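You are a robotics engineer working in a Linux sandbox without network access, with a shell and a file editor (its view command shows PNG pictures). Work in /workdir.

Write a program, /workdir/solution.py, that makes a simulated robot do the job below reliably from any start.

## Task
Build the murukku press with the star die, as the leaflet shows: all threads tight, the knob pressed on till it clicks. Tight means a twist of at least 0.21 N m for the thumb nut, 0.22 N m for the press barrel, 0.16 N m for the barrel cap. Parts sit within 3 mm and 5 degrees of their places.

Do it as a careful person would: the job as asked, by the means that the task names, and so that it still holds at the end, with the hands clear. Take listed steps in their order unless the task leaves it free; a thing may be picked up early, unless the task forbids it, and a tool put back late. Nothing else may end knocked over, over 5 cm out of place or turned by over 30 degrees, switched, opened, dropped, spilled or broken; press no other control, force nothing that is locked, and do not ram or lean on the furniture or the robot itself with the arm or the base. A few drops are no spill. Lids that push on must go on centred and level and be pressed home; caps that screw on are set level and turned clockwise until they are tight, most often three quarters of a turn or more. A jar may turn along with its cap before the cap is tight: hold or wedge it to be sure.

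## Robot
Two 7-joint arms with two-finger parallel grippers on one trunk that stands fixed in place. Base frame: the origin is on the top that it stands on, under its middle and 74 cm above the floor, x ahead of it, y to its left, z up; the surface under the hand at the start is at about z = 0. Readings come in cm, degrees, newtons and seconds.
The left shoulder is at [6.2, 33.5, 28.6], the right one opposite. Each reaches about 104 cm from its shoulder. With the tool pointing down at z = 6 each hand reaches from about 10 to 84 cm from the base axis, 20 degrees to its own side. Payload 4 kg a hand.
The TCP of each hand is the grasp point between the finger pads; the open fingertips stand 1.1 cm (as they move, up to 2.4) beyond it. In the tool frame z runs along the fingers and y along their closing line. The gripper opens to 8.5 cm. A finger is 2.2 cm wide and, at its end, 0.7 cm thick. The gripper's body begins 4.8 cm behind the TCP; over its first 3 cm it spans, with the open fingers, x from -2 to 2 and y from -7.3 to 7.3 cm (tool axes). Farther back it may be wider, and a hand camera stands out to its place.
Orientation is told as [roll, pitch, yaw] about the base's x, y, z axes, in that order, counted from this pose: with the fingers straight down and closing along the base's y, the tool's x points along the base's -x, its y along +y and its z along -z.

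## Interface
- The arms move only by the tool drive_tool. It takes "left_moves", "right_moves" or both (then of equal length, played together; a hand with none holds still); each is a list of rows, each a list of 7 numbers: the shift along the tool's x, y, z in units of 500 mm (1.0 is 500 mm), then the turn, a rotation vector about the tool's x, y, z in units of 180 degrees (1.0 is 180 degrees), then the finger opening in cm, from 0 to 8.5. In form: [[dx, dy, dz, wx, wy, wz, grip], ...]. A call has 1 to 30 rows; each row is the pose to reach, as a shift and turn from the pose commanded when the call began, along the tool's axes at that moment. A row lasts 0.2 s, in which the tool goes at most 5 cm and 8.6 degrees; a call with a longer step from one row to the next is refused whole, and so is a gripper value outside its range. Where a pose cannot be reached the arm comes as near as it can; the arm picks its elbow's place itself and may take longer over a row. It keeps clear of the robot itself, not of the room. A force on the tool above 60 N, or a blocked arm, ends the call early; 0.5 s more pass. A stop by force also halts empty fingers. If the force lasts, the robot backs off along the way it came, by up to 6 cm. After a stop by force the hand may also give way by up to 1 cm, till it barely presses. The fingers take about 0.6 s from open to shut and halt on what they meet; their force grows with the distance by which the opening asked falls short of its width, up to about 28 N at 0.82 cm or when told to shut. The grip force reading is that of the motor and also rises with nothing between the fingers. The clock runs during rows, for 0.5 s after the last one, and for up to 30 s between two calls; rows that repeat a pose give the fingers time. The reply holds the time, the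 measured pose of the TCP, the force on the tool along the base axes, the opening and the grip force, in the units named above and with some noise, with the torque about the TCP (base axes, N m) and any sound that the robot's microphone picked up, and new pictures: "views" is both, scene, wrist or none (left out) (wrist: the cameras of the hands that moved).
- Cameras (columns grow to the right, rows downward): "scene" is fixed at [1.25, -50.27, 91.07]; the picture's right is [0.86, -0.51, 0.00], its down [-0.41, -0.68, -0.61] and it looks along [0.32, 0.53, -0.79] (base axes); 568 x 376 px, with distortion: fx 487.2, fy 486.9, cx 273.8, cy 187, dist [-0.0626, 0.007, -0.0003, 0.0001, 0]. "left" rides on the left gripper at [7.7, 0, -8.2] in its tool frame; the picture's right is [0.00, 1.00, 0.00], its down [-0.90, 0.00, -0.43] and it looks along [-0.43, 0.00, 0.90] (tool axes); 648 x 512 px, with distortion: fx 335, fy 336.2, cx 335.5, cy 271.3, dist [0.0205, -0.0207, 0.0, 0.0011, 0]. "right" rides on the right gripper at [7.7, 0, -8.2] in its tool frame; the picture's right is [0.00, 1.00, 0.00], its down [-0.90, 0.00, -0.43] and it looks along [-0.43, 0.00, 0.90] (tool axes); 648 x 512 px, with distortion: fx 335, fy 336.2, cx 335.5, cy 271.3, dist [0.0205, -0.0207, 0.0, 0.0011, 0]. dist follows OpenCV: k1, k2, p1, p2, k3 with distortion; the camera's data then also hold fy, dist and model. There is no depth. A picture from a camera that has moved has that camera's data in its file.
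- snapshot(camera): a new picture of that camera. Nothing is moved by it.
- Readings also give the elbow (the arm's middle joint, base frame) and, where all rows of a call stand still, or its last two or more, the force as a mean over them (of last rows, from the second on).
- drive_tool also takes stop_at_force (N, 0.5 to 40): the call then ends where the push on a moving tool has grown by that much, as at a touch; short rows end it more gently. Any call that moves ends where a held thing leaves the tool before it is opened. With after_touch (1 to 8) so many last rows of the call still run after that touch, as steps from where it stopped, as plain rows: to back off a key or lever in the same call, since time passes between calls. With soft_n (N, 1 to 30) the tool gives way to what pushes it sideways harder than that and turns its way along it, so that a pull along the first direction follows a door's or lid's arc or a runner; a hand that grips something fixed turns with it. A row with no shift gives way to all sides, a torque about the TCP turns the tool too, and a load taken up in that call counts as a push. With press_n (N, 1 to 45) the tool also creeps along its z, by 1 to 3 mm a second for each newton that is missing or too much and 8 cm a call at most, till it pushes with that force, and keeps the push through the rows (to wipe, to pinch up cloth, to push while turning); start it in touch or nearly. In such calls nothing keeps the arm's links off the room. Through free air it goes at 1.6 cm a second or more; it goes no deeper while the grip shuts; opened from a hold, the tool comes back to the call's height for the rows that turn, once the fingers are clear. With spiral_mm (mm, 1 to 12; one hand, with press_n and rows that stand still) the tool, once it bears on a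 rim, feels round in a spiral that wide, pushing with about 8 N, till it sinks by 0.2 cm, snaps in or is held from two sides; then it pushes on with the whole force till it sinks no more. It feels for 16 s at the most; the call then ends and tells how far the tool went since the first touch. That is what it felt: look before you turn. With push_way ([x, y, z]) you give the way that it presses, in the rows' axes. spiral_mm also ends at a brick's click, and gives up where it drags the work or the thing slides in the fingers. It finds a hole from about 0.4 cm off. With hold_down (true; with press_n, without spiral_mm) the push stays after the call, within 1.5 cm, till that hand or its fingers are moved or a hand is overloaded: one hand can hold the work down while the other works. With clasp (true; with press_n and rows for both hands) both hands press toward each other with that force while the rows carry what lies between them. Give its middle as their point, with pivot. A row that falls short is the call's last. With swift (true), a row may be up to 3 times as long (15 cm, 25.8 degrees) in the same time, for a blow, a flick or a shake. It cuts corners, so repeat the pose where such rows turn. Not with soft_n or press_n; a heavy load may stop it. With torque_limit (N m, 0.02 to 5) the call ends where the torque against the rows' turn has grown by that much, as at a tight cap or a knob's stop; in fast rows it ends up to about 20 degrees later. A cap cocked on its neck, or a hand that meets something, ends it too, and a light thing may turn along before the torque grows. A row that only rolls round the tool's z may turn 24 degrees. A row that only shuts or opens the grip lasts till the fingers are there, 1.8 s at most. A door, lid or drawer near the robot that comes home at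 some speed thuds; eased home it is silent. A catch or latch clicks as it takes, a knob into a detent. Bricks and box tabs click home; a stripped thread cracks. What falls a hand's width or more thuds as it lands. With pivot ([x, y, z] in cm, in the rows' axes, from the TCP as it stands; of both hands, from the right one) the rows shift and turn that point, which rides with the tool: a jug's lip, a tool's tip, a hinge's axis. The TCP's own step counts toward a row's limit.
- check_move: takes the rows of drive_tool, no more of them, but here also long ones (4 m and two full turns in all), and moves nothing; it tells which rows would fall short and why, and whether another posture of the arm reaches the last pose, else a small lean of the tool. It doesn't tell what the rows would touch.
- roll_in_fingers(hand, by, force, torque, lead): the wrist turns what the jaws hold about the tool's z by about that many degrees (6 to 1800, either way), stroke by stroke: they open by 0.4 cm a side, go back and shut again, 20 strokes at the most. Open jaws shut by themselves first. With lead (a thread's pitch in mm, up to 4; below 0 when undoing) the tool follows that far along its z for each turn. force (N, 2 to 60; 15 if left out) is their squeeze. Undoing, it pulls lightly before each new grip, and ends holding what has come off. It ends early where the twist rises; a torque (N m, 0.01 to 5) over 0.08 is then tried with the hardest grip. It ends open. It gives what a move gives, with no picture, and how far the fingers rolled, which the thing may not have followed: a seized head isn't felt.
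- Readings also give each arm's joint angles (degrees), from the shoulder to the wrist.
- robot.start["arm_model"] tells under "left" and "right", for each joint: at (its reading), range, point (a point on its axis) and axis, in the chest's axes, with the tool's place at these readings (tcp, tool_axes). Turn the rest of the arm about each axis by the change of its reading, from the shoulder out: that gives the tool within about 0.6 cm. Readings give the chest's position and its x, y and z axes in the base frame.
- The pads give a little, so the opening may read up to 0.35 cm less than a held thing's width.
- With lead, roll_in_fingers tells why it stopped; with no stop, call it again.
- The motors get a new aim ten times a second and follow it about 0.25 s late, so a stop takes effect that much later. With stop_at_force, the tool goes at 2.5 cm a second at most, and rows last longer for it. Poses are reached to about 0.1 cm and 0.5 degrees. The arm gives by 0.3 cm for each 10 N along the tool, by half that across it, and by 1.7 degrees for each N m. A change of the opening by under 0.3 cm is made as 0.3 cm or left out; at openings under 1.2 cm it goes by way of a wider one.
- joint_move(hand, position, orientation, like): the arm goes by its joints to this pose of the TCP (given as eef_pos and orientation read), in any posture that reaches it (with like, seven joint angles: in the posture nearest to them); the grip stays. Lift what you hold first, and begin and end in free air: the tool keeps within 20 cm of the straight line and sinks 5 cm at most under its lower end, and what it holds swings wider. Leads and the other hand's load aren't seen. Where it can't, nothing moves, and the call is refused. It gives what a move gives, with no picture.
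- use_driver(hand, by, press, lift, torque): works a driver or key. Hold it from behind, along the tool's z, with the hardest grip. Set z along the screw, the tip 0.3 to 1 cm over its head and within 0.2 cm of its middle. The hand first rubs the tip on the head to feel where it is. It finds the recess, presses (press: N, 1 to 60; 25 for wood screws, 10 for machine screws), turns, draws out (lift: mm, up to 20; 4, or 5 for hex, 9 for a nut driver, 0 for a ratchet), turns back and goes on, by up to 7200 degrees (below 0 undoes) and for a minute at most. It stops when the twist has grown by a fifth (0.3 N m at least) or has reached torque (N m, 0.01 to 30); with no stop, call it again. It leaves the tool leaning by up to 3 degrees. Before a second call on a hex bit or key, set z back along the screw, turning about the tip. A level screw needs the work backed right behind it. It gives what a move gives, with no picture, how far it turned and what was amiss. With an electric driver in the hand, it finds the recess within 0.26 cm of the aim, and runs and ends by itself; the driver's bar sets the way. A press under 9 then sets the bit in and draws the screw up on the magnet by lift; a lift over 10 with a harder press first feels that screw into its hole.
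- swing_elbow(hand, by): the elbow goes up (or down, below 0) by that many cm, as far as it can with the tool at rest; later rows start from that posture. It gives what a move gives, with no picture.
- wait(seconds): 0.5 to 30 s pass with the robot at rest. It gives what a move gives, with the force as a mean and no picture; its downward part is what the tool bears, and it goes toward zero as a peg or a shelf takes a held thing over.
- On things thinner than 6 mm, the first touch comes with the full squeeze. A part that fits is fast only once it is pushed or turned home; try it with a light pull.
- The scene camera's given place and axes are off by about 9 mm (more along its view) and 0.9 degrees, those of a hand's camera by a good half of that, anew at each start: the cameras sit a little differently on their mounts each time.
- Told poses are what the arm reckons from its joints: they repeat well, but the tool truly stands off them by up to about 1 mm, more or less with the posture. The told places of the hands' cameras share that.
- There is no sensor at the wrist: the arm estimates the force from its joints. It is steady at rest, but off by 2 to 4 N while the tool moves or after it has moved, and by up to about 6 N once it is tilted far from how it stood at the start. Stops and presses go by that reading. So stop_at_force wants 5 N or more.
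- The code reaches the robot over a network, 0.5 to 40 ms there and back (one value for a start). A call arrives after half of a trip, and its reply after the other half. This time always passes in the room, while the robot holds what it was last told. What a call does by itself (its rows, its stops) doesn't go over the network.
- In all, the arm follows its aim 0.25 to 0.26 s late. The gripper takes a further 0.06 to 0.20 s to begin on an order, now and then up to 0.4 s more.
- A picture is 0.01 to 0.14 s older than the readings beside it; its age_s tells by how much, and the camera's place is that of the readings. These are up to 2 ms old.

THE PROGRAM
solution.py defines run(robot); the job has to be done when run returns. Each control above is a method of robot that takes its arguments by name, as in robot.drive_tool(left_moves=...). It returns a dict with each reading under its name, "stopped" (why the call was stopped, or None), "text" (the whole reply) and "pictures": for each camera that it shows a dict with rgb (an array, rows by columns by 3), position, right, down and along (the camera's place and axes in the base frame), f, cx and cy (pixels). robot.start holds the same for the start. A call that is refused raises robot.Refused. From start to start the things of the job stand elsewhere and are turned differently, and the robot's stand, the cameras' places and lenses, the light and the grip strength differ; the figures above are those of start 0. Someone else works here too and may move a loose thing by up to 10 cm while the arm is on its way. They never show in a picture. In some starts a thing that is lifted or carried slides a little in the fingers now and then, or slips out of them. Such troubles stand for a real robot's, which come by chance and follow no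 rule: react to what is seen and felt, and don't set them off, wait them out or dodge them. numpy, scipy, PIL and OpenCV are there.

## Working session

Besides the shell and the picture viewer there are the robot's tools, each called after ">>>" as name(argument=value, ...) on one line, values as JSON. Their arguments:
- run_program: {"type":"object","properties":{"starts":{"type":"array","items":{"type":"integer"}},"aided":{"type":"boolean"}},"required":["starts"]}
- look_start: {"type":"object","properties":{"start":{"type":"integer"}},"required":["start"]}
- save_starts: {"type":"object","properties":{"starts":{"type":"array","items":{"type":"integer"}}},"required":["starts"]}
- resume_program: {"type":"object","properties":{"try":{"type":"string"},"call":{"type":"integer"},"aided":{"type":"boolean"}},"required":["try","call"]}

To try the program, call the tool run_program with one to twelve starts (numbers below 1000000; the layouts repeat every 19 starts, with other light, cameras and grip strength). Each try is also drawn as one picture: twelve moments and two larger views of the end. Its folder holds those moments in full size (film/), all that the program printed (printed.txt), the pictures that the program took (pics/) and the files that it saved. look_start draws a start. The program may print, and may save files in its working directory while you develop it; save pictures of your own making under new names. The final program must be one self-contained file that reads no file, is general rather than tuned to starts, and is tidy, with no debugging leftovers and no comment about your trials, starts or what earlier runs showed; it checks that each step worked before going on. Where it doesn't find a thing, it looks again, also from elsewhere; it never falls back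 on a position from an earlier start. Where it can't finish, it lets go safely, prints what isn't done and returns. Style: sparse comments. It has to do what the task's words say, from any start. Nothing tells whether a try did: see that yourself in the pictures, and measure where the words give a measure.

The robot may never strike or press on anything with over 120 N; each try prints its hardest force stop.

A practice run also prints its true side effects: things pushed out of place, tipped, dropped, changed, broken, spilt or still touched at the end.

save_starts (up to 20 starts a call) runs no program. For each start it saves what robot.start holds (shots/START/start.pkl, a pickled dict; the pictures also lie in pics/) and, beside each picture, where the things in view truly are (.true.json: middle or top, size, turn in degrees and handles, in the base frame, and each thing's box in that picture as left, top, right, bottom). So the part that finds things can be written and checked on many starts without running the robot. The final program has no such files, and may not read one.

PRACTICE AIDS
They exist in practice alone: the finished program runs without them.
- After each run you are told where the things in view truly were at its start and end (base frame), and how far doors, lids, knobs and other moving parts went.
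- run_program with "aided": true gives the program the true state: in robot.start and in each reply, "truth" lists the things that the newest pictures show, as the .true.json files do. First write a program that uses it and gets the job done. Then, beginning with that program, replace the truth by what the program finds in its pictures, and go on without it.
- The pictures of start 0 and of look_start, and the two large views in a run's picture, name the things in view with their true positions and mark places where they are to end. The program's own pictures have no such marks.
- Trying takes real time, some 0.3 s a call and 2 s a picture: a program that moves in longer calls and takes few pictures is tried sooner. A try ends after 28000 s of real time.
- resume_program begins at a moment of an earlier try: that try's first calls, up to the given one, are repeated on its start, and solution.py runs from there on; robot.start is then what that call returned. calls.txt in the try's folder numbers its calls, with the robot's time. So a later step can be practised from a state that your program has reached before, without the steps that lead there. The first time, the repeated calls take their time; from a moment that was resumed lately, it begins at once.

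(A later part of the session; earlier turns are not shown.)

```bash
cd /workdir; cat src/a_base.py src/b_parts.py src/c_vision.py
```

```text
"""Assembles the murukku press. Lengths are in cm, angles in degrees."""
import contextlib
import itertools

import cv2
import numpy as np
from scipy.spatial.transform import Rotation

X, Y, Z = np.eye(3)
HANDS = ('left', 'right')
DOWN = np.diag([-1.0, 1.0, -1.0])


class Trouble(Exception):
    """A step did not go as planned."""


class Refusal(Trouble):
    """The robot turned a call down and did not move."""


def best(options):
    """Of tuples that begin with a cost, the cheapest; None counts as no option."""
    return min(filter(None, options), key=lambda option: option[0], default=None)


# ---------------------------------------------------------------- geometry

def unit(v):
    v = np.asarray(v, float)
    return v / (np.linalg.norm(v, axis=-1, keepdims=True) + 1e-12)


def spin(axis, degrees):
    a = np.radians(np.asarray(degrees, float))[..., None, None]
    x, y, z = axis
    k = np.array([[0, -z, y], [z, 0, -x], [-y, x, 0]], float)
    return np.eye(3) + np.sin(a) * k + (1 - np.cos(a)) * (k @ k)


def turn(vector):
    return Rotation.from_rotvec(vector, degrees=True).as_matrix()


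def turn_vector(matrix):
    return Rotation.from_matrix(matrix).as_rotvec(degrees=True)


def angle(a, b):
    return np.degrees(np.arccos(np.clip(unit(a) @ unit(b), -1, 1)))


def align(a, b):
    """The smallest rotation that takes direction a to direction b."""
    return turn(unit(np.cross(a, b)) * angle(a, b))


def bearing(v):
    return np.degrees(np.arctan2(v[..., 1], v[..., 0]))


def wrap(degrees, period=360):
    return (degrees + period / 2) % period - period / 2


def apart(a, b):
    """Distance as seen from above."""
    return np.linalg.norm(np.asarray(a)[..., :2] - np.asarray(b)[..., :2], axis=-1)


class Pose:
    def __init__(self, p=(0, 0, 0), R=np.eye(3)):
        self.p, self.R = np.array(p, float), np.array(R, float)

    def __matmul__(self, other):
        return Pose(self(other.p), self.R @ other.R)

    def __call__(self, points):
        return np.asarray(points, float) @ self.R.T + self.p

    def __add__(self, shift):
        return Pose(self.p + shift, self.R)

    def local(self, points):
        return (points - self.p) @ self.R

    def inverse(self):
        return Pose(-self.p @ self.R, self.R.T)

    @property
    def axis(self):
        return self.R[:, 2]

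    @property
    def tilt(self):
        return angle(self.axis, Z)


# ---------------------------------------------------------------- shapes

class Lathe:
    """A body of revolution about an upright axis; the (r, z) outline runs anticlockwise."""
    CELL = 0.02

    def __init__(self, outline, x=0.0, y=0.0):
        self.outline, self.at = np.array(outline, float), np.array([x, y, 0.0])
        self.low = self.outline[:, 1].min() - 0.1
        cells = np.round((self.outline - [0, self.low]) / self.CELL).astype(np.int32)
        self.table = np.zeros(cells.max(0)[::-1] + 5, np.uint8)
        cv2.fillPoly(self.table, [cells], 1)

    def holds(self, points):
        r = np.hypot(points[..., 0] - self.at[0], points[..., 1] - self.at[1])
        rows, columns = self.table.shape
        i = np.clip((points[..., 2] - self.low) / self.CELL + 0.5, 0, rows - 1).astype(int)
        return self.table[i, np.minimum(r / self.CELL + 0.5, columns - 1).astype(int)] > 0

    def distance(self, points):
        flat = np.stack([apart(points, self.at), points[..., 2]], -1)[..., None, :] - self.outline
        sides = np.roll(self.outline, -1, 0) - self.outline
        along = np.clip((flat * sides).sum(-1) / (sides ** 2).sum(-1), 0, 1)[..., None]
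        return np.linalg.norm(flat - along * sides, axis=-1).min(-1) * ~self.holds(points)

    def faces(self):
        ends = np.roll(self.outline, -1, 0)
        return self.outline, ends, unit((ends - self.outline)[:, ::-1] * [1, -1])

    def edges(self, eye):
        """Points, tangents and outward directions of the rims and of the outline seen from eye."""
        starts, ends, normals = self.faces()
        eye = eye - self.at
        for a, b, n, before, last in zip(starts, ends, normals, np.roll(normals, 1, 0), np.roll(starts, 1, 0)):
            bend, width = before[0] * n[1] - before[1] * n[0], np.linalg.norm([b - a, a - last], axis=1).min()
            if a[0] > 0 and bend > 0 and width > 0.1:
                out = spin(Z, np.linspace(0, 360, int(12 + 14 * a[0]), endpoint=False))[:, :, 0]
                if bend < 0.85 and width > 0.5:
                    # A rounded rim shows only where it is part of the outline.
                    sight = np.c_[out @ eye, np.full(len(out), eye[2])] - a
                    out = out[(sight @ n) * (sight @ before) < 0]
                m = unit(n + before)
                yield self.at + out * a[0] + Z * a[1], np.cross(Z, out), out * m[0] + Z * m[1]
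            count = int(np.linalg.norm(b - a) / 0.33)
            if count and min(a[0], b[0]) > 0 and n[0] > 0.3:
                c = (a[0] - n[1] / n[0] * (eye[2] - a[1])) / (np.hypot(*eye[:2]) + 1e-9)
                if abs(c) < 1:
                    along = a + (b - a) * ((np.arange(count) + 0.5) / count)[:, None]
                    for side in (-1, 1):
                        out = spin(Z, bearing(eye) + side * np.degrees(np.arccos(c)))[:, 0]
                        plane = np.array([out, Z])
                        yield (self.at + along @ plane, np.tile(unit(b - a) @ plane, (count, 1)),
                               np.tile(n @ plane, (count, 1)))

    def skin(self, pitch):
        for a, b, n in zip(*self.faces()):
            count = int(np.linalg.norm(b - a) / pitch + 0.7)
            for r, z in a + (b - a) * ((np.arange(count) + 0.5) / max(count, 1))[:, None]:
                out = spin(Z, np.linspace(0, 360, int(6.3 * r / pitch), endpoint=False))[:, :, 0]
                yield self.at + out * r + Z * z, out * n[0] + Z * n[1]


class Block:
    def __init__(self, length, width, low, high, x=0.0):
        self.at = np.array([x, 0, (low + high) / 2])
        self.half = np.array([length, width, high - low]) / 2

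    def holds(self, points):
        return (np.abs(points - self.at) < self.half).all(-1)

    def distance(self, points):
        return np.linalg.norm(np.maximum(np.abs(points - self.at) - self.half, 0), axis=-1)

    def edges(self, eye):
        for (along, across), side, level in itertools.product(((X, Y), (Y, X)), (-1, 1), (-1, 1)):
            count = int(self.half @ along * 4.1)
            corner = across * side + Z * level
            steps = np.linspace(-0.9, 0.9, count)[:, None]
            yield (self.at + (corner + along * steps) * self.half, np.tile(along, (count, 1)),
                   np.tile(unit(corner), (count, 1)))

    def skin(self, pitch):
        for k, side in itertools.product(range(3), (-1, 1)):
            counts = np.maximum(1, (2 * self.half / pitch).astype(int))
            axes = [[side] if i == k else (np.arange(n) + 0.5) / n * 2 - 1 for i, n in enumerate(counts)]
            grid = np.array(list(itertools.product(*axes)))
            yield self.at + grid * self.half, np.tile(np.eye(3)[k] * side, (len(grid), 1))


def tube(inner, outer, low, high, x=0.0, y=0.0):
    return Lathe([(inner, low), (outer, low), (outer, high), (inner, high)], x, y)


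class Shape:
    """Bodies that belong together, with a cloud of points on their faces."""

    def __init__(self, *bodies, pitch=0.6):
        self.bodies = bodies
        self.cloud, self.normals = self.skin(pitch)
        self.middle = (self.cloud.min(0) + self.cloud.max(0)) / 2
        self.reach = np.linalg.norm(self.cloud - self.middle, axis=1).max() + pitch
        self.round = len(bodies) == 1 and isinstance(bodies[0], Lathe)

    def skin(self, pitch):
        return map(np.vstack, zip(*(face for body in self.bodies for face in body.skin(pitch))))

    def edges(self, eye):
        return map(np.vstack, zip(*(edge for body in self.bodies for edge in body.edges(eye))))

    def holds(self, points):
        return np.any([body.holds(points) for body in self.bodies], 0)


class Thing:
    def __init__(self, shape, pose=None, colour='warm', name=''):
        self.shape, self.pose, self.colour, self.name = shape, pose, colour, name

    def at(self, pose):
        return Thing(self.shape, pose, self.colour, self.name)

    @property
    def middle(self):
        return self.pose(self.shape.middle)

    def distance(self, points, radii=0.0):
        """From balls to the thing; only a lower bound where that is over 4 cm."""
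        gaps = np.linalg.norm(points - self.middle, axis=-1) - self.shape.reach
        near = gaps - radii < 4
        if near.any():
            local = self.pose.local(points[near])
            gaps[near] = np.min([body.distance(local) for body in self.shape.bodies], 0)
        return gaps - radii

    def resting(self, R, level=0.0):
        """The pose in which it rests over the origin when it is turned that way."""
        points = next(self.shape.skin(0.15)) @ R.T
        return Pose([*-(R @ self.shape.middle)[:2], level - points[:, 2].min()], R)


class Part(Thing):
    """A piece of the press. It is pinched on its axis, the fingertips going depth past that point."""

    def __init__(self, name, shape, colour, width, pinch, depth, tilts, level=0.0, two_way=False):
        super().__init__(shape, None, colour, name)
        self.width, self.pinch, self.depth, self.two_way = width, pinch, depth, two_way
        self.rests = [self.resting(spin(Y, tilt), level * (k == 0)) for k, tilt in enumerate(tilts)]
        self.azimuths = [a for a in range(0, 360, 15) if shape.round or abs(wrap(a, 180)) <= 30]
        self.near = None

    def lose(self, near):
        self.pose, self.near = None, near

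    def flipped(self, pose):
        return pose @ Pose(2 * self.shape.middle, spin(X, 180))

    def nearest(self, pose, reference):
        """Of the poses that look the same as this one, the one that is turned most like the reference."""
        if self.two_way and pose.axis @ reference.axis < 0:
            pose = self.flipped(pose)
        R = pose.R.T @ reference.R
        degrees = bearing(np.array([R[0, 0] + R[1, 1], R[1, 0] - R[0, 1]]))
        return pose @ Pose(R=spin(Z, degrees if self.shape.round else 180 * np.round(degrees / 180)))

    def grasp(self, azimuth=0.0, lean=0.0, share=1.0):
        """A pose of the tool in the part's frame; from the side, a long part is taken near its middle."""
        R = spin(Z, azimuth) @ spin(Y, lean) @ DOWN
        pinch = min(self.pinch, 4.3) if abs(lean) > 45 else self.pinch
        return Pose(Z * pinch + R[:, 2] * (self.depth * share - fingertips(self.width)), R)


class Step:
    """Where a part goes. Heights are those of its underside: where it first meets its base, where it
    comes to a stop when lowered, and where it ends."""

    def __init__(self, part, base, entry, stop, home, x=0.0, lead=0.0, torque=0.0, clicks=False):
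        self.part, self.base, self.entry, self.stop, self.home = part, base, entry, stop, home
        self.x, self.lead, self.torque, self.clicks = x, lead, torque, clicks
        self.fastens, self.fastened = bool(lead or clicks), False

    def seat(self, height, base=None):
        base = base or self.base.pose
        return Pose(base(X * self.x) * [1, 1, 0] + Z * height, spin(Z, bearing(base.R[:, 0])))

    def meets(self, pose, height, leeway=0.8, lean=25):
        """Whether the part, in that pose, is on its seat and no higher than that."""
        seat, middle = self.seat(height), self.part.shape.middle
        pose = self.part.nearest(pose, seat)
        return (apart(pose(middle), seat.p) < leeway and pose.tilt < lean
                and self.home - 0.4 < pose(middle)[2] - middle[2] < height + 0.25)

    def done(self, pose):
        return self.meets(pose, self.home, 0.35, 5) and self.fastened == self.fastens


# ---------------------------------------------------------------- the press and the room

STUDS, POST_TOP, STUD_TOP = 7.0, 6.2, 8.8

STAND = Shape(Block(20, 10, 0, 1.4),
              *(tube(0, 0.4, 1, 1.75, x, y) for x in (-8.8, 8.8) for y in (-3.8, 3.8)),
              *(Lathe([(0, 1), (1, 1), (1, 6.12), (0.39, 6.12), (0.39, 8.72), (0.31, STUD_TOP), (0, STUD_TOP)], x)
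                for x in (-STUDS, STUDS)), pitch=1.0)
YOKE = Shape(Lathe([(1.78, 0), (2.9, 0), (2.9, 2.1), (2.56, 2.1), (2.44, 1.98), (2.44, 0.88), (1.78, 0.88)]),
             *(Block(3.6, 1.84, 0, 1, x) for x in (-4.4, 4.4)),
             *(tube(0.44, 1.4, 0, 1.1, x) for x in (-STUDS, STUDS)))
NUT = Shape(Lathe([(0.415, 0), (0.9, 0), (0.9, 0.5), (1.5, 0.5), (1.5, 1.6), (0.415, 1.6)]), pitch=0.4)
DIE = Shape(Lathe([(0, 0), (2.25, 0), (2.36, 0.12), (2.36, 0.4), (2.25, 0.52), (0, 0.52)]))
BARREL = Shape(Lathe([(2.1, 0), (2.4, 0), (2.4, 2.75), (2.46, 2.75), (2.46, 4.75), (2.4, 4.75), (2.4, 7.5),
                      (2.1, 7.5)]))
PLUNGER = Shape(Lathe([(0, 0), (1.99, 0), (1.99, 1.55), (0.6, 1.55), (0.6, 10.8), (0.39, 10.8),
                       (0.39, 12.08), (0.27, 12.2), (0, 12.2)]))
CAP = Shape(Lathe([(2.42, 0), (2.86, 0), (2.86, 1.55), (1.1, 1.55), (1.1, 2.15), (0.65, 2.15), (0.65, 1.1),
                   (2.42, 1.1)]))
KNOB = Shape(Lathe([(0.4, 0), (1.3, 0), (1.3, 2.04), (2.08, 2.04), (2.1, 3.15), (1.45, 3.92), (0, 4), (0, 1.5),
                    (0.4, 1.5)]))
DIE_REST = Shape(Block(15, 6, 0, 1.1), tube(0, 1.5, 1, 2.55, -4), tube(0, 2.38, 2.6, 3.1, 4))
LEAFLET, LEAFLET_SLOPE, LEAFLET_DEPTH = Shape(Block(30.3, 42, -0.15, 0, 15.15), pitch=2.0), 61.0, 19.3
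WALL = Shape(Block(40, 400, 0, 200, 20), pitch=20.0)
COLUMN = Shape(tube(0, 5.3, 0, 33), pitch=2.0)
MAST = [Thing(Shape(tube(0, 5.3, 0, 9)), Pose([1, 0, 0])),
        Thing(Shape(Block(19, 6.4, 7, 12.5, -1)), Pose()),
        Thing(Shape(Block(4, 4, 0, 85), pitch=2.0), Pose([0.5, 0, 10], spin(Y, -13)))]


def leaflet_steps(stand):
    yoke = Part('yoke', YOKE, 'pale', 5.8, 1.3, 0.9, (0, 180))
    nuts = [Part('thumb nut', NUT, 'brass', 3.0, 1.1, 0.7, (0, 90, 180)) for _ in range(2)]
    die = Part('star die', DIE, 'brass', 4.72, 0.25, 0.13, (0, 0), level=2.6, two_way=True)
    barrel = Part('barrel', BARREL, 'brass', 4.84, 3.75, 0.7, (90, 0), two_way=True)
    plunger = Part('plunger', PLUNGER, 'pale', 1.2, 9.2, 0.9, (0, 98.6))
    cap = Part('cap', CAP, 'brass', 5.72, 0.8, 0.55, (0, 90, 180))
    knob = Part('knob', KNOB, 'wood', 4.16, 2.6, 0.8, (0, 70, 180))
    return [Step(yoke, stand, STUD_TOP, POST_TOP, POST_TOP),
            *(Step(nut, stand, STUD_TOP, 8.05, 7.3, x, 1.25, 0.32) for nut, x in zip(nuts, (-STUDS, STUDS))),
            Step(die, yoke, 8.3, 8.3, 7.1),
            Step(barrel, yoke, 8.3, 8.2, 7.6, lead=2.0, torque=0.33),
            Step(plunger, barrel, 15.1, 7.6, 7.6),
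            Step(cap, barrel, 19.8, 14.8, 14.0, lead=2.0, torque=0.25),
            Step(knob, cap, 19.8, 18.7, 18.4, clicks=True)]


# ---------------------------------------------------------------- seeing

CAMERA_MOUNT = np.array([7.7, 0, -8.2])
ON_TABLE = (2, 2, 0.01, 0.01, 0.01, 10)


def ramp(values, low, high):
    return np.clip((values - low) / (high - low), 0, 1)


def colour_maps(rgb):
    """How much each pixel looks like each material, judged against the blue of the table."""
    red, green, blue = cv2.split(np.log(cv2.GaussianBlur(rgb.astype(np.float32), (0, 0), 0.7) + 10))
    warmth, lime = red - blue, green - (red + blue) / 2
    bluish = (blue > 4.2) & (warmth > -0.7) & (warmth < -0.1) & (np.abs(lime - 0.05) < 0.1)
    if bluish.sum() > 2000:
        counts, bins = np.histogram(warmth[bluish], 15, (-0.7, -0.1))
        table = bluish & (np.abs(warmth - bins[counts.argmax()] - 0.02) < 0.06)
        warmth, lime = warmth - np.median(warmth[table]), lime - np.median(lime[table])
    else:
        warmth, lime = warmth + 0.3, lime - 0.05
    lit = ramp(np.maximum(red, blue), 3.3, 3.7)
    warm, deep, yellow = ramp(warmth, 0.12, 0.3) * lit, ramp(warmth, 0.5, 0.7), ramp(lime, 0.02, 0.07)
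    return {'warm': warm, 'brass': warm * yellow, 'pale': warm * (1 - yellow) * (1 - deep),
            'wood': warm * (1 - yellow) * np.maximum(deep, ramp(lime, -0.06, -0.1)),
            'table': ramp(np.abs(warmth) + 2 * np.abs(lime), 0.3, 0.17) * lit}


def finger_outlines(gap):
    """Point sets in the tool frame whose hulls cover the hand where its camera sees it."""
    tip, pad = fingertips(gap), gap / 2
    finger = [(1.15, pad, tip), (1.15, pad + 0.8, tip), (1.15, pad + 1.5, tip - 0.9),
              (1.15, pad + 2, tip - 3.8), (1.15, pad, tip - 3.8)]
    links = [(1.5, pad - 0.3, tip - 3.6), (1.5, pad + 2.3, tip - 3.4), (2, pad + 3.3, tip - 4.8),
             (2, 7.3, -6.5), (2, 1, -6.5)]
    return [np.vstack([np.multiply(points, [side, hand, 1]) for side in (-1, 1)])
            for points in (finger, links) for hand in (-1, 1)] + [
        np.array([(x, y, -4.7) for x in (-2.1, 2.1, 5) for y in (-3, 3)]) - np.outer([0, 0, 0, 0, 1, 1], 3 * Z)]


class View:
    """A picture of a hand's camera, with the place it was taken from."""

    def __init__(self, picture, arm, balls):
        self.picture, self.arm, self.balls = picture, arm, balls
        self.tool, self.gap = arm.pose, arm.gap
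        self.axes = np.column_stack([picture['right'], picture['down'], picture['along']])
        self.tones = cv2.GaussianBlur(np.log(picture['rgb'].astype(np.float32) + 40), (0, 0), 0.8)
        self.colours = colour_maps(picture['rgb'])
        self.mask(MAST)

    @property
    def camera(self):
        return Pose(self.tool(CAMERA_MOUNT), self.axes) @ Pose(self.arm.eye[:3], turn(self.arm.eye[3:]))

    def project(self, points):
        seen, lens = self.camera.local(points), self.picture
        x, y = (seen[..., k] / np.maximum(seen[..., 2], 0.2) for k in (0, 1))
        k1, k2, p1, p2, k3 = lens['dist']
        r = np.minimum(x * x + y * y, 2)
        radial = 1 + r * (k1 + r * (k2 + r * k3))
        u = (x * radial + 2 * p1 * x * y + p2 * (r + 2 * x * x)) * lens['f'] + lens['cx']
        v = (y * radial + 2 * p2 * x * y + p1 * (r + 2 * y * y)) * lens['fy'] + lens['cy']
        return np.stack([u, v], -1).clip(-5000, 5000).astype(np.float32)

    def mask(self, things):
        """Notes for each pixel how far it sees before the robot or one of these things is in the way."""
        corners = unit(np.array([d for d in itertools.product((-1, 0, 1), repeat=3) if any(d)]))
        clouds = ([self.tool(points) for points in finger_outlines(self.gap)]
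                  + [ball[:3] + corners * ball[3] * 1.1 for ball in self.balls]
                  + [thing.pose(thing.shape.cloud) for thing in things])
        self.sight, camera = np.full(self.tones.shape[:2], 500, np.float32), self.camera
        for nearest, cloud in sorted(((np.linalg.norm(cloud - camera.p, axis=1).min(), cloud) for cloud in clouds),
                                     key=lambda entry: -entry[0]):
            cloud = cloud[unit(camera.local(cloud))[:, 2] > 0.3]
            if len(cloud) > 2:
                cv2.fillConvexPoly(self.sight, cv2.convexHull(self.project(cloud).astype(np.int32)), nearest - 2)
        self.sight = cv2.erode(self.sight, np.ones((7, 7)), borderValue=0)

    def sample(self, image, pixels):
        flat = pixels.ndim == 2
        values = cv2.remap(image, pixels[None] if flat else pixels, None, cv2.INTER_LINEAR)
        return values[0] if flat else values

    def visible(self, points, things):
        shown = self.sample(self.sight, self.project(points)) > np.linalg.norm(points - self.camera.p, axis=1)
        rays = points[shown, None] + unit(self.camera.p - points[shown])[:, None] * np.geomspace(0.03, 14, 60)[:, None]
        shown[shown] = ~np.any([thing.shape.holds(thing.pose.local(rays)).any(1) for thing in things], 0)
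        return shown

    def edges(self, thing, others, reach):
        """The thing's visible edge points, their normals in the picture, and the nearest steps of colour."""
        points, tangents, outward = thing.shape.edges(thing.pose.local(self.camera.p))
        shown = self.visible(thing.pose(points + outward * 0.04), [thing, *others])
        if shown.sum() < 8:
            return None
        points, tangents = thing.pose(points[shown]), tangents[shown] @ thing.pose.R.T
        pixels = self.project(points)
        normals = unit(self.project(points + tangents * 0.05) - pixels)[:, ::-1] * [1, -1]
        offsets = np.arange(-reach - 1, reach + 1.01, 0.25)
        lines = (pixels[:, None] + normals[:, None] * offsets[:, None]).astype(np.float32)
        profile = cv2.remap(self.tones, lines, None, cv2.INTER_CUBIC, borderMode=cv2.BORDER_REPLICATE)
        steps, offsets = np.linalg.norm(profile[:, 8:] - profile[:, :-8], axis=2), offsets[4:-4]
        crest = np.pad((steps[:, 1:-1] >= steps[:, 2:]) & (steps[:, 1:-1] >= steps[:, :-2]), ((0, 0), (1, 1)))
        best = np.argmax(steps * crest * np.exp(-(offsets / reach) ** 2 / 2), 1)
        return points, normals, offsets[best], ramp(steps[np.arange(len(best)), best] * (best > 0), 0.04, 0.19)


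def fit(views, thing, span=0.7, slack=ON_TABLE, others=(), axes=np.eye(3), arms=()):
    """Draws the thing's edges onto those that the pictures show within span of them, and returns its pose.

    slack is how far it may shift and turn along the axes; the cameras of the given arms are set right as well.
    """
    first, pivot = thing.pose, thing.middle
    stiffness = np.concatenate([slack] + [[0.6] * 3 + [0.7] * 3] * len(arms)) ** -2.0
    state = np.concatenate([np.zeros(6)] + [arm.eye for arm in arms])
    for width in span * 0.7 ** np.arange(2 + np.log(span / 0.2) / 0.35):
        rows, misses, weights, reaches = [], [], [], []
        for view in views:
            reach = max(2, round(view.picture['f'] * width / np.linalg.norm(pivot - view.camera.p)))
            found = view.edges(thing, others, reach)
            if found:
                points, normals, offsets, strength = found
                camera = view.camera
                seen = camera.local(points)
                pull = np.c_[normals, -(normals * seen[:, :2]).sum(1) / seen[:, 2]] * view.picture['f'] / seen[:, 2:]
                push = pull @ camera.R.T
                lever = np.radians(np.cross(points - pivot - axes @ state[:3], push))
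                eye = -np.hstack([pull, np.radians(np.cross(seen, pull))])
                rows.append(np.hstack([push @ axes, lever @ axes] + [eye * (arm is view.arm) for arm in arms]))
                misses.append(offsets)
                weights.append(strength)
                reaches.append(np.full(len(offsets), reach))
        if not rows:
            break
        rows, misses, weights, reaches = map(np.concatenate, (rows, misses, weights, reaches))
        step = np.zeros(len(state))
        for _ in range(8):
            weighted = rows.T * weights / (1 + ((misses - rows @ step) * 3 / reaches) ** 2)
            step = np.linalg.solve(weighted @ rows + np.diag(stiffness), weighted @ misses - stiffness * state)
        state = state + step
        R = turn(axes @ state[3:6])
        thing = thing.at(Pose(pivot + axes @ state[:3] - R @ pivot, R) @ first)
        for arm, eye in zip(arms, state[6:].reshape(-1, 6)):
            arm.eye = eye
    return thing.pose


def likeness(views, thing, others=()):
    """From 0 to 1: how well edges and colour bear out that the thing is there."""
    edges, coloured, area = [], 0, 1
    skin, normals = thing.pose(thing.shape.cloud + thing.shape.normals * 0.05), thing.shape.normals @ thing.pose.R.T
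    for view in views:
        found = view.edges(thing, others, 3)
        if found:
            edges += list(found[3] * ramp(np.abs(found[2]), 2, 0.8))
            facing = (unit(view.camera.p - skin) * normals).sum(1) ** 2 * view.visible(skin, [thing, *others])
            coloured += facing @ view.sample(view.colours[thing.colour], view.project(skin))
            area += facing.sum()
    return sum(edges) / (len(edges) + 4) * ramp(coloured / area, 0, 0.5)


class Chart:
    """A grid over the table, on which pictures are laid as seen from above."""

    def __init__(self, middle=(35, 0), half=(50, 70), cell=0.25):
        self.corner, self.cell = np.subtract(middle[:2], half), cell
        xs, ys = (np.arange(0, 2 * size, cell) for size in half)
        self.points = np.dstack([*np.meshgrid(xs + self.corner[0], ys + self.corner[1]), np.zeros((len(ys), len(xs)))])

    def read(self, image, points):
        cells = np.round((points[..., :2] - self.corner) / self.cell).astype(int)
        return image[cells[..., 1].clip(0, len(image) - 1), cells[..., 0].clip(0, image.shape[1] - 1)]

    def gaps(self, marked):
        """For each cell, how far it is to the nearest marked one."""
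        return cv2.distanceTransform((~marked).astype(np.uint8), cv2.DIST_L2, 5).clip(0, 1000) * self.cell

    def layers(self, views, colour, level):
        """What each view shows of that colour at that height, and how well it sees each cell."""
        points, values, weights = self.points + Z * level, [], []
        for view in views:
            pixels = view.project(points)
            values.append(view.sample(view.colours[colour], pixels))
            ways = view.camera.p - points
            distances = np.linalg.norm(ways, axis=-1)
            weights.append((view.sample(view.sight, pixels) > distances) * (ways[..., 2] / distances) ** 4)
        return np.array(values), np.array(weights)

    def peaks(self, images, kernels, turns, count):
        """The places where the kernels, turned alike, suit their images best, as poses."""
        middle, top, which = ((len(kernels[0]) - 1) / 2,) * 2, -1.0, 0
        for degrees in turns:
            matrix = cv2.getRotationMatrix2D(middle, -degrees, 1)
            response = sum(cv2.filter2D(np.float32(image), -1, cv2.warpAffine(np.float32(kernel), matrix, kernel.shape),
                                        borderType=cv2.BORDER_CONSTANT) for image, kernel in zip(images, kernels))
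            which, top = np.where(response > top, degrees, which), np.maximum(response, top)
        for _ in range(count):
            cell = np.unravel_index(top.argmax(), top.shape)
            if top[cell] < 0.15:
                break
            yield Pose(self.points[cell], spin(Z, which[cell]))
            top[apart(self.points, self.points[cell]) < 2.5] = -1

    def search(self, views, thing, rest, count=3, others=()):
        """Places where the thing may be in that rest pose, as (likeness, pose). It is matched slice by slice."""
        points, normals = thing.shape.skin(self.cell * 0.6)
        cloud, normals = rest(points), normals @ rest.R.T
        low, high = cloud[:, 2].min(), cloud[:, 2].max()
        levels = np.linspace(low, high, 2 * int((high - low) / 1.7) + 3)[1::2]
        half = int((apart(cloud, 0 * X).max() + 1.5) / self.cell)
        disc = cv2.getStructuringElement(cv2.MORPH_ELLIPSE, (3, 3))
        images, insides, arounds = [], [], []
        for level in levels:
            values, weights = self.layers(views, thing.colour, level)
            images.append((values * weights).sum(0) / (weights.sum(0) + 1e-3))
            near = cloud[np.abs(cloud[:, 2] - level) <= (high - low) / len(levels) / 2 + 0.01]
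            columns, rows = np.round(near[:, :2] / self.cell).astype(int).T + half
            inside = np.zeros((2 * half + 1,) * 2, np.float32)
            inside[rows, columns] = 1
            insides.append(inside)
            arounds.append(cv2.dilate(inside, disc, iterations=round(1 / self.cell)) - inside)
        kernels = np.array(insides) / np.sum(insides) - 0.85 * np.array(arounds) / np.sum(arounds)
        if thing.shape.round and abs(rest.axis[2]) > 0.99:
            turns = [0]
        else:
            turns = np.arange(0, 360, 4 if half * self.cell > 6.5 else 10)
        found = []
        for place in self.peaks(images, kernels, turns, count):
            pose = fit(views, thing.at(place @ rest), min(1.1, 0.3 * thing.shape.reach), others=others)
            found.append((likeness(views, thing.at(pose), others), pose))
        return found

    def leaflet(self, views):
        """Finds the leaflet by its foot, where the table shows in front of it and at both ends."""
        values, weights = self.layers(views, 'table', 0.2)
        covered = (1 - (values * (weights > 0)).max(0)) * self.layers(views, 'warm', 0.2)[0].max(0)
        x, y = np.meshgrid(*[np.arange(-int(25 / self.cell), int(25 / self.cell) + 1) * self.cell] * 2)
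        behind, within = (x > 0) & (x < 4), np.abs(y) < 21
        areas = behind & within, (x < 0) & (x > -1.5) & within, behind & ~within & (np.abs(y) < 24)
        kernel = sum(share * area / area.sum() for share, area in zip((1, -0.6, -0.4), areas))
        found = []
        for place in self.peaks([covered], [kernel], range(0, 360, 3), 8):
            sheet = Thing(LEAFLET, place @ Pose(Z * 0.2, spin(Y, -LEAFLET_SLOPE)), 'pale')
            pose = fit(views, sheet, 2)
            found.append((likeness(views, sheet.at(pose)), pose))
        return found
```

```bash
cd /workdir; cat src/d_arm.py src/e_room.py
```

```text
# ---------------------------------------------------------------- arms

STEADY_ELBOW = np.array([1, 1, 0, 1, 1, 1, 1])


def fingertips(gap):
    """How far the fingertips stand beyond the TCP."""
    return np.interp(gap, [0, 1, 3, 4.8, 5.7, 7, 8.5], [2.38, 2.42, 2.35, 2.1, 1.92, 1.58, 1.08])


def hand_balls(gap):
    """Balls (x, y, z, radius) in the tool frame that fill the hand."""
    tip, pad = fingertips(gap), gap / 2
    quarter = [(1, 0.1, 0.1, 0.1), (1, 0.65, 0.1, 0.1), (0.4, 0.38, 0.4, 0.38), (0.45, 0.72, 1.3, 0.72),
               (0.4, 0.8, 2.4, 0.8), (0.3, 0.95, 3.6, 0.95), (0.4, 1.7, 5.2, 1.5)]
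    half = [(side * x, pad + y, tip - z, r) for x, y, z, r in quarter for side in (-1, 1)]
    half += [(0, min(pad + 3, 5.2), -5.5, 2), (0, 5, -8, 2.3), (0, 1.8, -7.2, 2.3), (5.5, 2.5, -16, 3.1)]
    body = [(0, 0, -9.5, 3.9), (0, 0, -13, 4), (0, 0, -18, 4.2), (0, 0, -24, 4.4),
            (8.2, 0, -9.4, 2.3), (5, 0, -11, 2.2), (-4.2, 0, -9.5, 2.3)]
    return np.vstack([half, np.array(half) * [1, -1, 1, 1], body])


def gap_between(balls, others):
    """For each set of balls, the least gap to the others."""
    spans = np.linalg.norm(balls[..., None, :3] - others[:, :3], axis=-1)
    return (spans - balls[..., 3:] - others[:, 3]).min((-1, -2))


def carried(balls, p, R):
    """Balls of the tool frame, as they stand at many poses of the tool."""
    centres = balls[:, :3] @ R.transpose(0, 2, 1) + p[:, None]
    return np.concatenate([centres, np.broadcast_to(balls[:, 3:], centres.shape[:2] + (1,))], 2)


class Chain:
    """The kinematics of one arm, for many postures at a time."""
    WRIST = 31.0

    def __init__(self, model, chest):
        self.axes, self.points = unit(model['axis']), np.array(model['point']) + chest
        self.tool = Pose(np.array(model['tcp']) + chest, np.array(model['tool_axes']).T)
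        self.low, self.high = np.array(model['range'], float).T
        p, R, points, axes = self.forward(-np.array([model['at']], float))
        self.tool, self.points, self.axes = Pose(p[0], R[0]), points[0], axes[0]
        self.shoulder = np.append(self.points[0, :2], self.points[1, 2])

    def forward(self, q):
        R, shift, points, axes = np.tile(np.eye(3), (len(q), 1, 1)), 0, [], []
        for point, axis, degrees in zip(self.points, self.axes, q.T):
            points.append(R @ point + shift)
            axes.append(R @ axis)
            R = R @ spin(axis, degrees)
            shift = points[-1] - R @ point
        return R @ self.tool.p + shift, R @ self.tool.R, np.stack(points, 1), np.stack(axes, 1)

    def pose(self, q):
        p, R, _, _ = self.forward(q[None])
        return Pose(p[0], R[0])

    def converge(self, q, goal, steps, free=np.ones(7)):
        for _ in range(steps):
            p, R, points, axes = self.forward(q)
            miss = np.hstack([(goal.p - p) / 30, np.radians(turn_vector(goal.R @ R.transpose(0, 2, 1)))])
            error = np.linalg.norm(miss, axis=1)
            if error.max() < 1e-3:
                break
            J = np.concatenate([np.cross(axes, p[:, None] - points) / 30, axes], 2) * free[:, None]
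            step = (J @ np.linalg.solve(J.transpose(0, 2, 1) @ J + 1e-3 * np.eye(6), miss[..., None]))[..., 0]
            q = q + np.degrees(step / np.maximum(1, np.abs(step).max(1, keepdims=True) / 0.7))
        return q, error < 3e-3

    def slack(self, q):
        """How far the joints are from their limits."""
        return np.minimum(q - self.low, self.high - q).min(-1)

    def solve(self, goal):
        """Postures that reach the goal, those with the elbow straight up first."""
        wrist = goal.p - goal.axis * self.WRIST - self.shoulder
        if not 24.5 < np.linalg.norm(wrist) < 72.5:
            return []
        seeds = [[bearing(wrist) * self.axes[0, 2], 20, swivel, 100, 0, 60, roll]
                 for swivel in (0, -30, 30, -60, 60) for roll in (-90, 90)]
        q, reached = self.converge(np.array(seeds), goal, 14, STEADY_ELBOW)
        q = wrap(q)
        q = q[reached & (self.slack(q) > 4)]
        return [a for k, a in enumerate(q) if not k or np.abs(a - q[k - 1]).max() > 5]

    def follow(self, q, shift, roll=0.0):
        """The postures on a straight way of the tool, or None where it leaves the reach."""
        start, way = self.pose(q), [q[None]]
        count = int(max(np.linalg.norm(shift) / 2.5, abs(roll) / 15)) + 1
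        for share in np.arange(1, count + 1) / count:
            q, reached = self.converge(way[-1], start @ Pose(R=spin(Z, roll * share)) + shift * share, 5)
            if not reached[0] or self.slack(q[0]) < 3:
                return None
            way.append(q)
        return np.vstack(way)

    def links(self, q):
        """Balls that fill the upper arm and the forearm."""
        points = self.forward(q)[2]
        balls = [np.c_[points[:, a] + (points[:, b] - points[:, a]) * share, np.full(len(q), radius)]
                 for a, b, radius in ((1, 3, 5.6), (3, 5, 5.0)) for share in np.linspace(0.2, 1, 5)]
        return np.stack(balls, 1)


class Arm:
    """One arm: its controls, its readings and what it holds."""

    def __init__(self, robot, side, readings):
        self.robot, self.side, self.readings = robot, side, readings
        self.outward = 1 if side == 'left' else -1
        self.chain = Chain(robot.start['arm_model'][side], np.array(robot.start['chest position']))
        self.column = Thing(COLUMN, Pose(self.chain.shoulder * [1, 1, 0]))
        self.aim, self.grip = self.pose, 8.5
        self.eye = np.zeros(6)
        self.load = self.hold = self.pinch = self.stance = self.parking = None
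        self.parked = self.clicked = False

    def read(self, name):
        return np.array(self.readings[f'{self.side}_{name}'], float)

    @property
    def pose(self):
        return Pose(self.read('eef_pos'),
                    Rotation.from_euler('xyz', self.read('orientation'), degrees=True).as_matrix() @ DOWN)

    @property
    def joints(self):
        return self.read('joint angles')

    @property
    def gap(self):
        return float(self.read('finger_gap'))

    def balls(self, q, gap=None):
        p, R, _, _ = self.chain.forward(q)
        return np.hstack([carried(hand_balls(self.gap if gap is None else gap), p, R), self.chain.links(q)])

    def call(self, control, **arguments):
        try:
            reply = getattr(self.robot, control)(**arguments)
        except self.robot.Refused as refusal:
            raise Refusal(refusal) from refusal
        self.readings.update(reply)
        self.clicked |= any(sound in str(reply.get('heard')) for sound in ('click', 'snap'))
        return reply

    def drive(self, goal=None, grip=None, step=4.0, dwell=0, **options):
        """Moves the tool in a straight line; returns the reply."""
        goal = goal or self.aim
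        self.grip = self.grip if grip is None else float(np.clip(grip, 0, 8.5))
        move = self.aim.inverse() @ goal
        twist = turn_vector(move.R)
        count = int(min(max(np.linalg.norm(move.p) / step, np.linalg.norm(twist) / 7) + 1, 30 - dwell))
        shares = np.minimum(np.arange(1, count + dwell + 1) / count, 1)
        rows = [[*(move.p * share / 50).tolist(), *(twist * share / 180).tolist(), self.grip] for share in shares]
        reply = self.call('drive_tool', **{f'{self.side}_moves': rows}, **options)
        now = self.pose
        if 'spiral_mm' in options or np.linalg.norm(now.p - goal.p) > 0.5 and 'stop_at_force' not in options:
            self.aim = now
        elif 'press_n' in options:
            self.aim = goal + goal.axis * (goal.axis @ (now.p - goal.p))
        elif reply['stopped']:
            way = unit(goal.p - self.aim.p)
            self.aim = goal + way * (way @ (now.p - goal.p))
        else:
            self.aim = goal
        return reply

    def swing(self, q, goal=None):
        """Goes by the joints to the posture q, in which the tool stands at the goal."""
        goal = goal or self.chain.pose(q)
        angles = Rotation.from_matrix(goal.R @ DOWN).as_euler('xyz', degrees=True)
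        reply = self.call('joint_move', hand=self.side, position=goal.p.tolist(),
                          orientation=angles.tolist(), like=q.tolist())
        self.aim, self.parked = self.pose if reply['stopped'] else goal, False
        if reply['stopped']:
            raise Trouble(reply['stopped'])

    def glide(self, q, goal=None, splits=4):
        """The same in pieces so short that the tool keeps to the straight way of the joints."""
        middle = (self.joints + q) / 2
        first, between, last = self.chain.forward(np.array([self.joints, middle, q]))[0]
        if not splits:
            return self.swing(q, goal)
        if np.linalg.norm(between - (first + last) / 2) < 4:
            with contextlib.suppress(Refusal):
                return self.swing(q, goal)
        self.glide(middle, None, splits - 1)
        self.glide(q, goal, splits - 1)


# ---------------------------------------------------------------- ways through the room

def upright(p, camera):
    """The tool pointing down at p, with its camera toward that bearing."""
    return Pose(p, spin(Z, camera + 180) @ DOWN)


class Clutter(Thing):
    """Large patches that are neither bare table nor a known thing."""
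    HEIGHT = 8.5

    def __init__(self, chart, patches):
        super().__init__(None, Pose())
        self.chart, self.gaps = chart, chart.gaps(patches)

    def distance(self, points, radii=0.0):
        return np.hypot(self.chart.read(self.gaps, points), np.maximum(points[..., 2] - self.HEIGHT, 0)) - radii


class Room:
    """What the arms have to keep clear of."""

    def __init__(self, arms):
        self.arms, self.things, self.floor = arms, list(MAST), 0.0
        self.chance = np.random.default_rng(0)

    def other(self, arm):
        return self.arms[arm is self.arms[0]]

    def clearance(self, balls, skip=()):
        """For each set of balls, the least gap to the things that stand in the room."""
        gaps = [thing.distance(balls[..., :3], balls[..., 3]).min(-1)
                for thing in self.things if thing.pose and thing not in skip]
        return np.min(gaps, 0)

    def arm_clearance(self, arm, q, gap=None, skip=(), beside=None):
        """The same for an arm in many postures, also to the other arm as it stands or in the posture beside."""
        other = self.other(arm)
        balls = arm.balls(q, gap)
        links = balls[..., 3] > 4.1
        balls[..., 3] += links
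        stout = balls[:, balls[0, :, 3] > 1.4]
        theirs = other.balls((other.joints if beside is None else beside)[None])[0]
        hand = balls[:, :-10]
        return np.min([self.clearance(balls, skip), gap_between(stout, theirs[theirs[:, 3] > 0.9]) - 1.5,
                       other.column.distance(balls[..., :3], balls[..., 3]).min(-1) - 0.7,
                       arm.column.distance(hand[..., :3], hand[..., 3]).min(-1) - 0.7,
                       (stout[..., 2] - stout[..., 3]).min(-1)], 0)

    def hand_clearance(self, tool, gaps, skip):
        balls = np.vstack([carried(hand_balls(gap), tool.p[None], tool.R[None]) for gap in gaps])
        return self.clearance(balls, skip).min() if (balls[..., 2] - balls[..., 3]).min() > 0.08 else -1

    def approach(self, arm, contact, shifts, gaps, skip=(), start=None, rolling=False, beside=None):
        """The best posture from which the tool can go straight to contact and leave it by each of the shifts.

        Returns (cost in seconds, posture at the end of the first shift), or None.
        """
        if self.hand_clearance(contact, gaps, skip) < 0.2:
            return None
        options, beside = [], self.other(arm).parking if beside is None else beside
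        for q in arm.chain.solve(contact):
            ways = [arm.chain.follow(q, shift) for shift in shifts]
            if rolling:
                ways += [arm.chain.follow(q, 0 * Z, roll) for roll in (-90, 180)]
            if any(way is None for way in ways[:len(shifts)]):
                continue
            postures = np.vstack([way for way in ways if way is not None])
            room = self.arm_clearance(arm, postures, gaps[0], skip, beside).min()
            if room > 0.2:
                doubt = (12 * max(0, 1.5 - room) + max(0, 20 - arm.chain.slack(postures).min()) / 3
                         + 8 * sum(way is None for way in ways))
                time = np.abs(ways[0][-1] - (arm.joints if start is None else start)).max() / 20
                options.append((doubt + time + abs(q[2]) / 5, ways[0][-1]))
                if doubt < 4:
                    break
        return best(options)

    def leeway(self, arm, a, b):
        """The least gap that arm and load keep on the way of the joints from a to b."""
        count = int((np.abs(b - a) / [2, 2, 3, 3, 5, 4, 8]).max()) + 2
        q = np.linspace(a, b, count)
        p, R, _, _ = arm.chain.forward(q)
        gaps = np.minimum(self.arm_clearance(arm, q), p[:, 2] - 2.4 - self.floor)
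        if arm.load:
            cloud = arm.hold(arm.load.shape.cloud)
            balls = carried(np.c_[cloud, np.full(len(cloud), 0.3)], p, R)
            for rest in (self.clearance(balls), balls[..., 2].min(-1),
                         *(each.column.distance(balls[..., :3], 0.3).min(-1) for each in self.arms)):
                gaps = np.minimum(gaps, rest)
        return gaps.min()

    def route(self, arm, goal):
        """Postures that lead to the goal posture, as low and direct as the room allows; None if none do."""
        start, chain, known = arm.joints, arm.chain, {}
        top = max(chain.pose(start).p[2], chain.pose(goal).p[2])

        def raised(q, height, aside=0 * X):
            pose = chain.pose(q)
            if height < pose.p[2] + 1:
                return []
            q, reached = chain.converge(q[None], pose + Z * (height - pose.p[2]) + aside, 12, STEADY_ELBOW)
            return [q[0]] if reached[0] and chain.slack(q[0]) > 3 else []

        def candidates(tries):
            yield []
            for extra in (0, 5, 11, 19, 30):
                up, down = raised(start, top + extra), raised(goal, top + extra)
                yield from (up, down, up + down)
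            for _ in range(tries):
                levels, aside = top + self.chance.choice([0, 5, 11, 19], 3), self.chance.normal(0, [4, 4, 0], (3, 3))
                middle = (start + goal) / 2 + self.chance.normal(0, [20, 8, 20, 8, 15, 8, 30])
                between = raised(middle, levels[1] + 5, aside[1] * 2) if self.chance.random() < 0.5 else []
                yield raised(start, levels[0], aside[0]) + between + raised(goal, levels[2], aside[2])

        def leeway(a, b):
            key = a.tobytes(), b.tobytes()
            if key not in known:
                known[key] = self.leeway(arm, a, b)
            return known[key]

        ends = min(leeway(start, start), max(leeway(goal, goal), 0.3))
        for margin, tries in ((1.5, 20), (0.7, 60), (0.3, 100)):
            for vias in candidates(tries):
                if all(leeway(a, b) > min(margin, ends - 0.2) for a, b in zip([start] + vias, vias + [goal])):
                    return vias + [goal]
        return None
```

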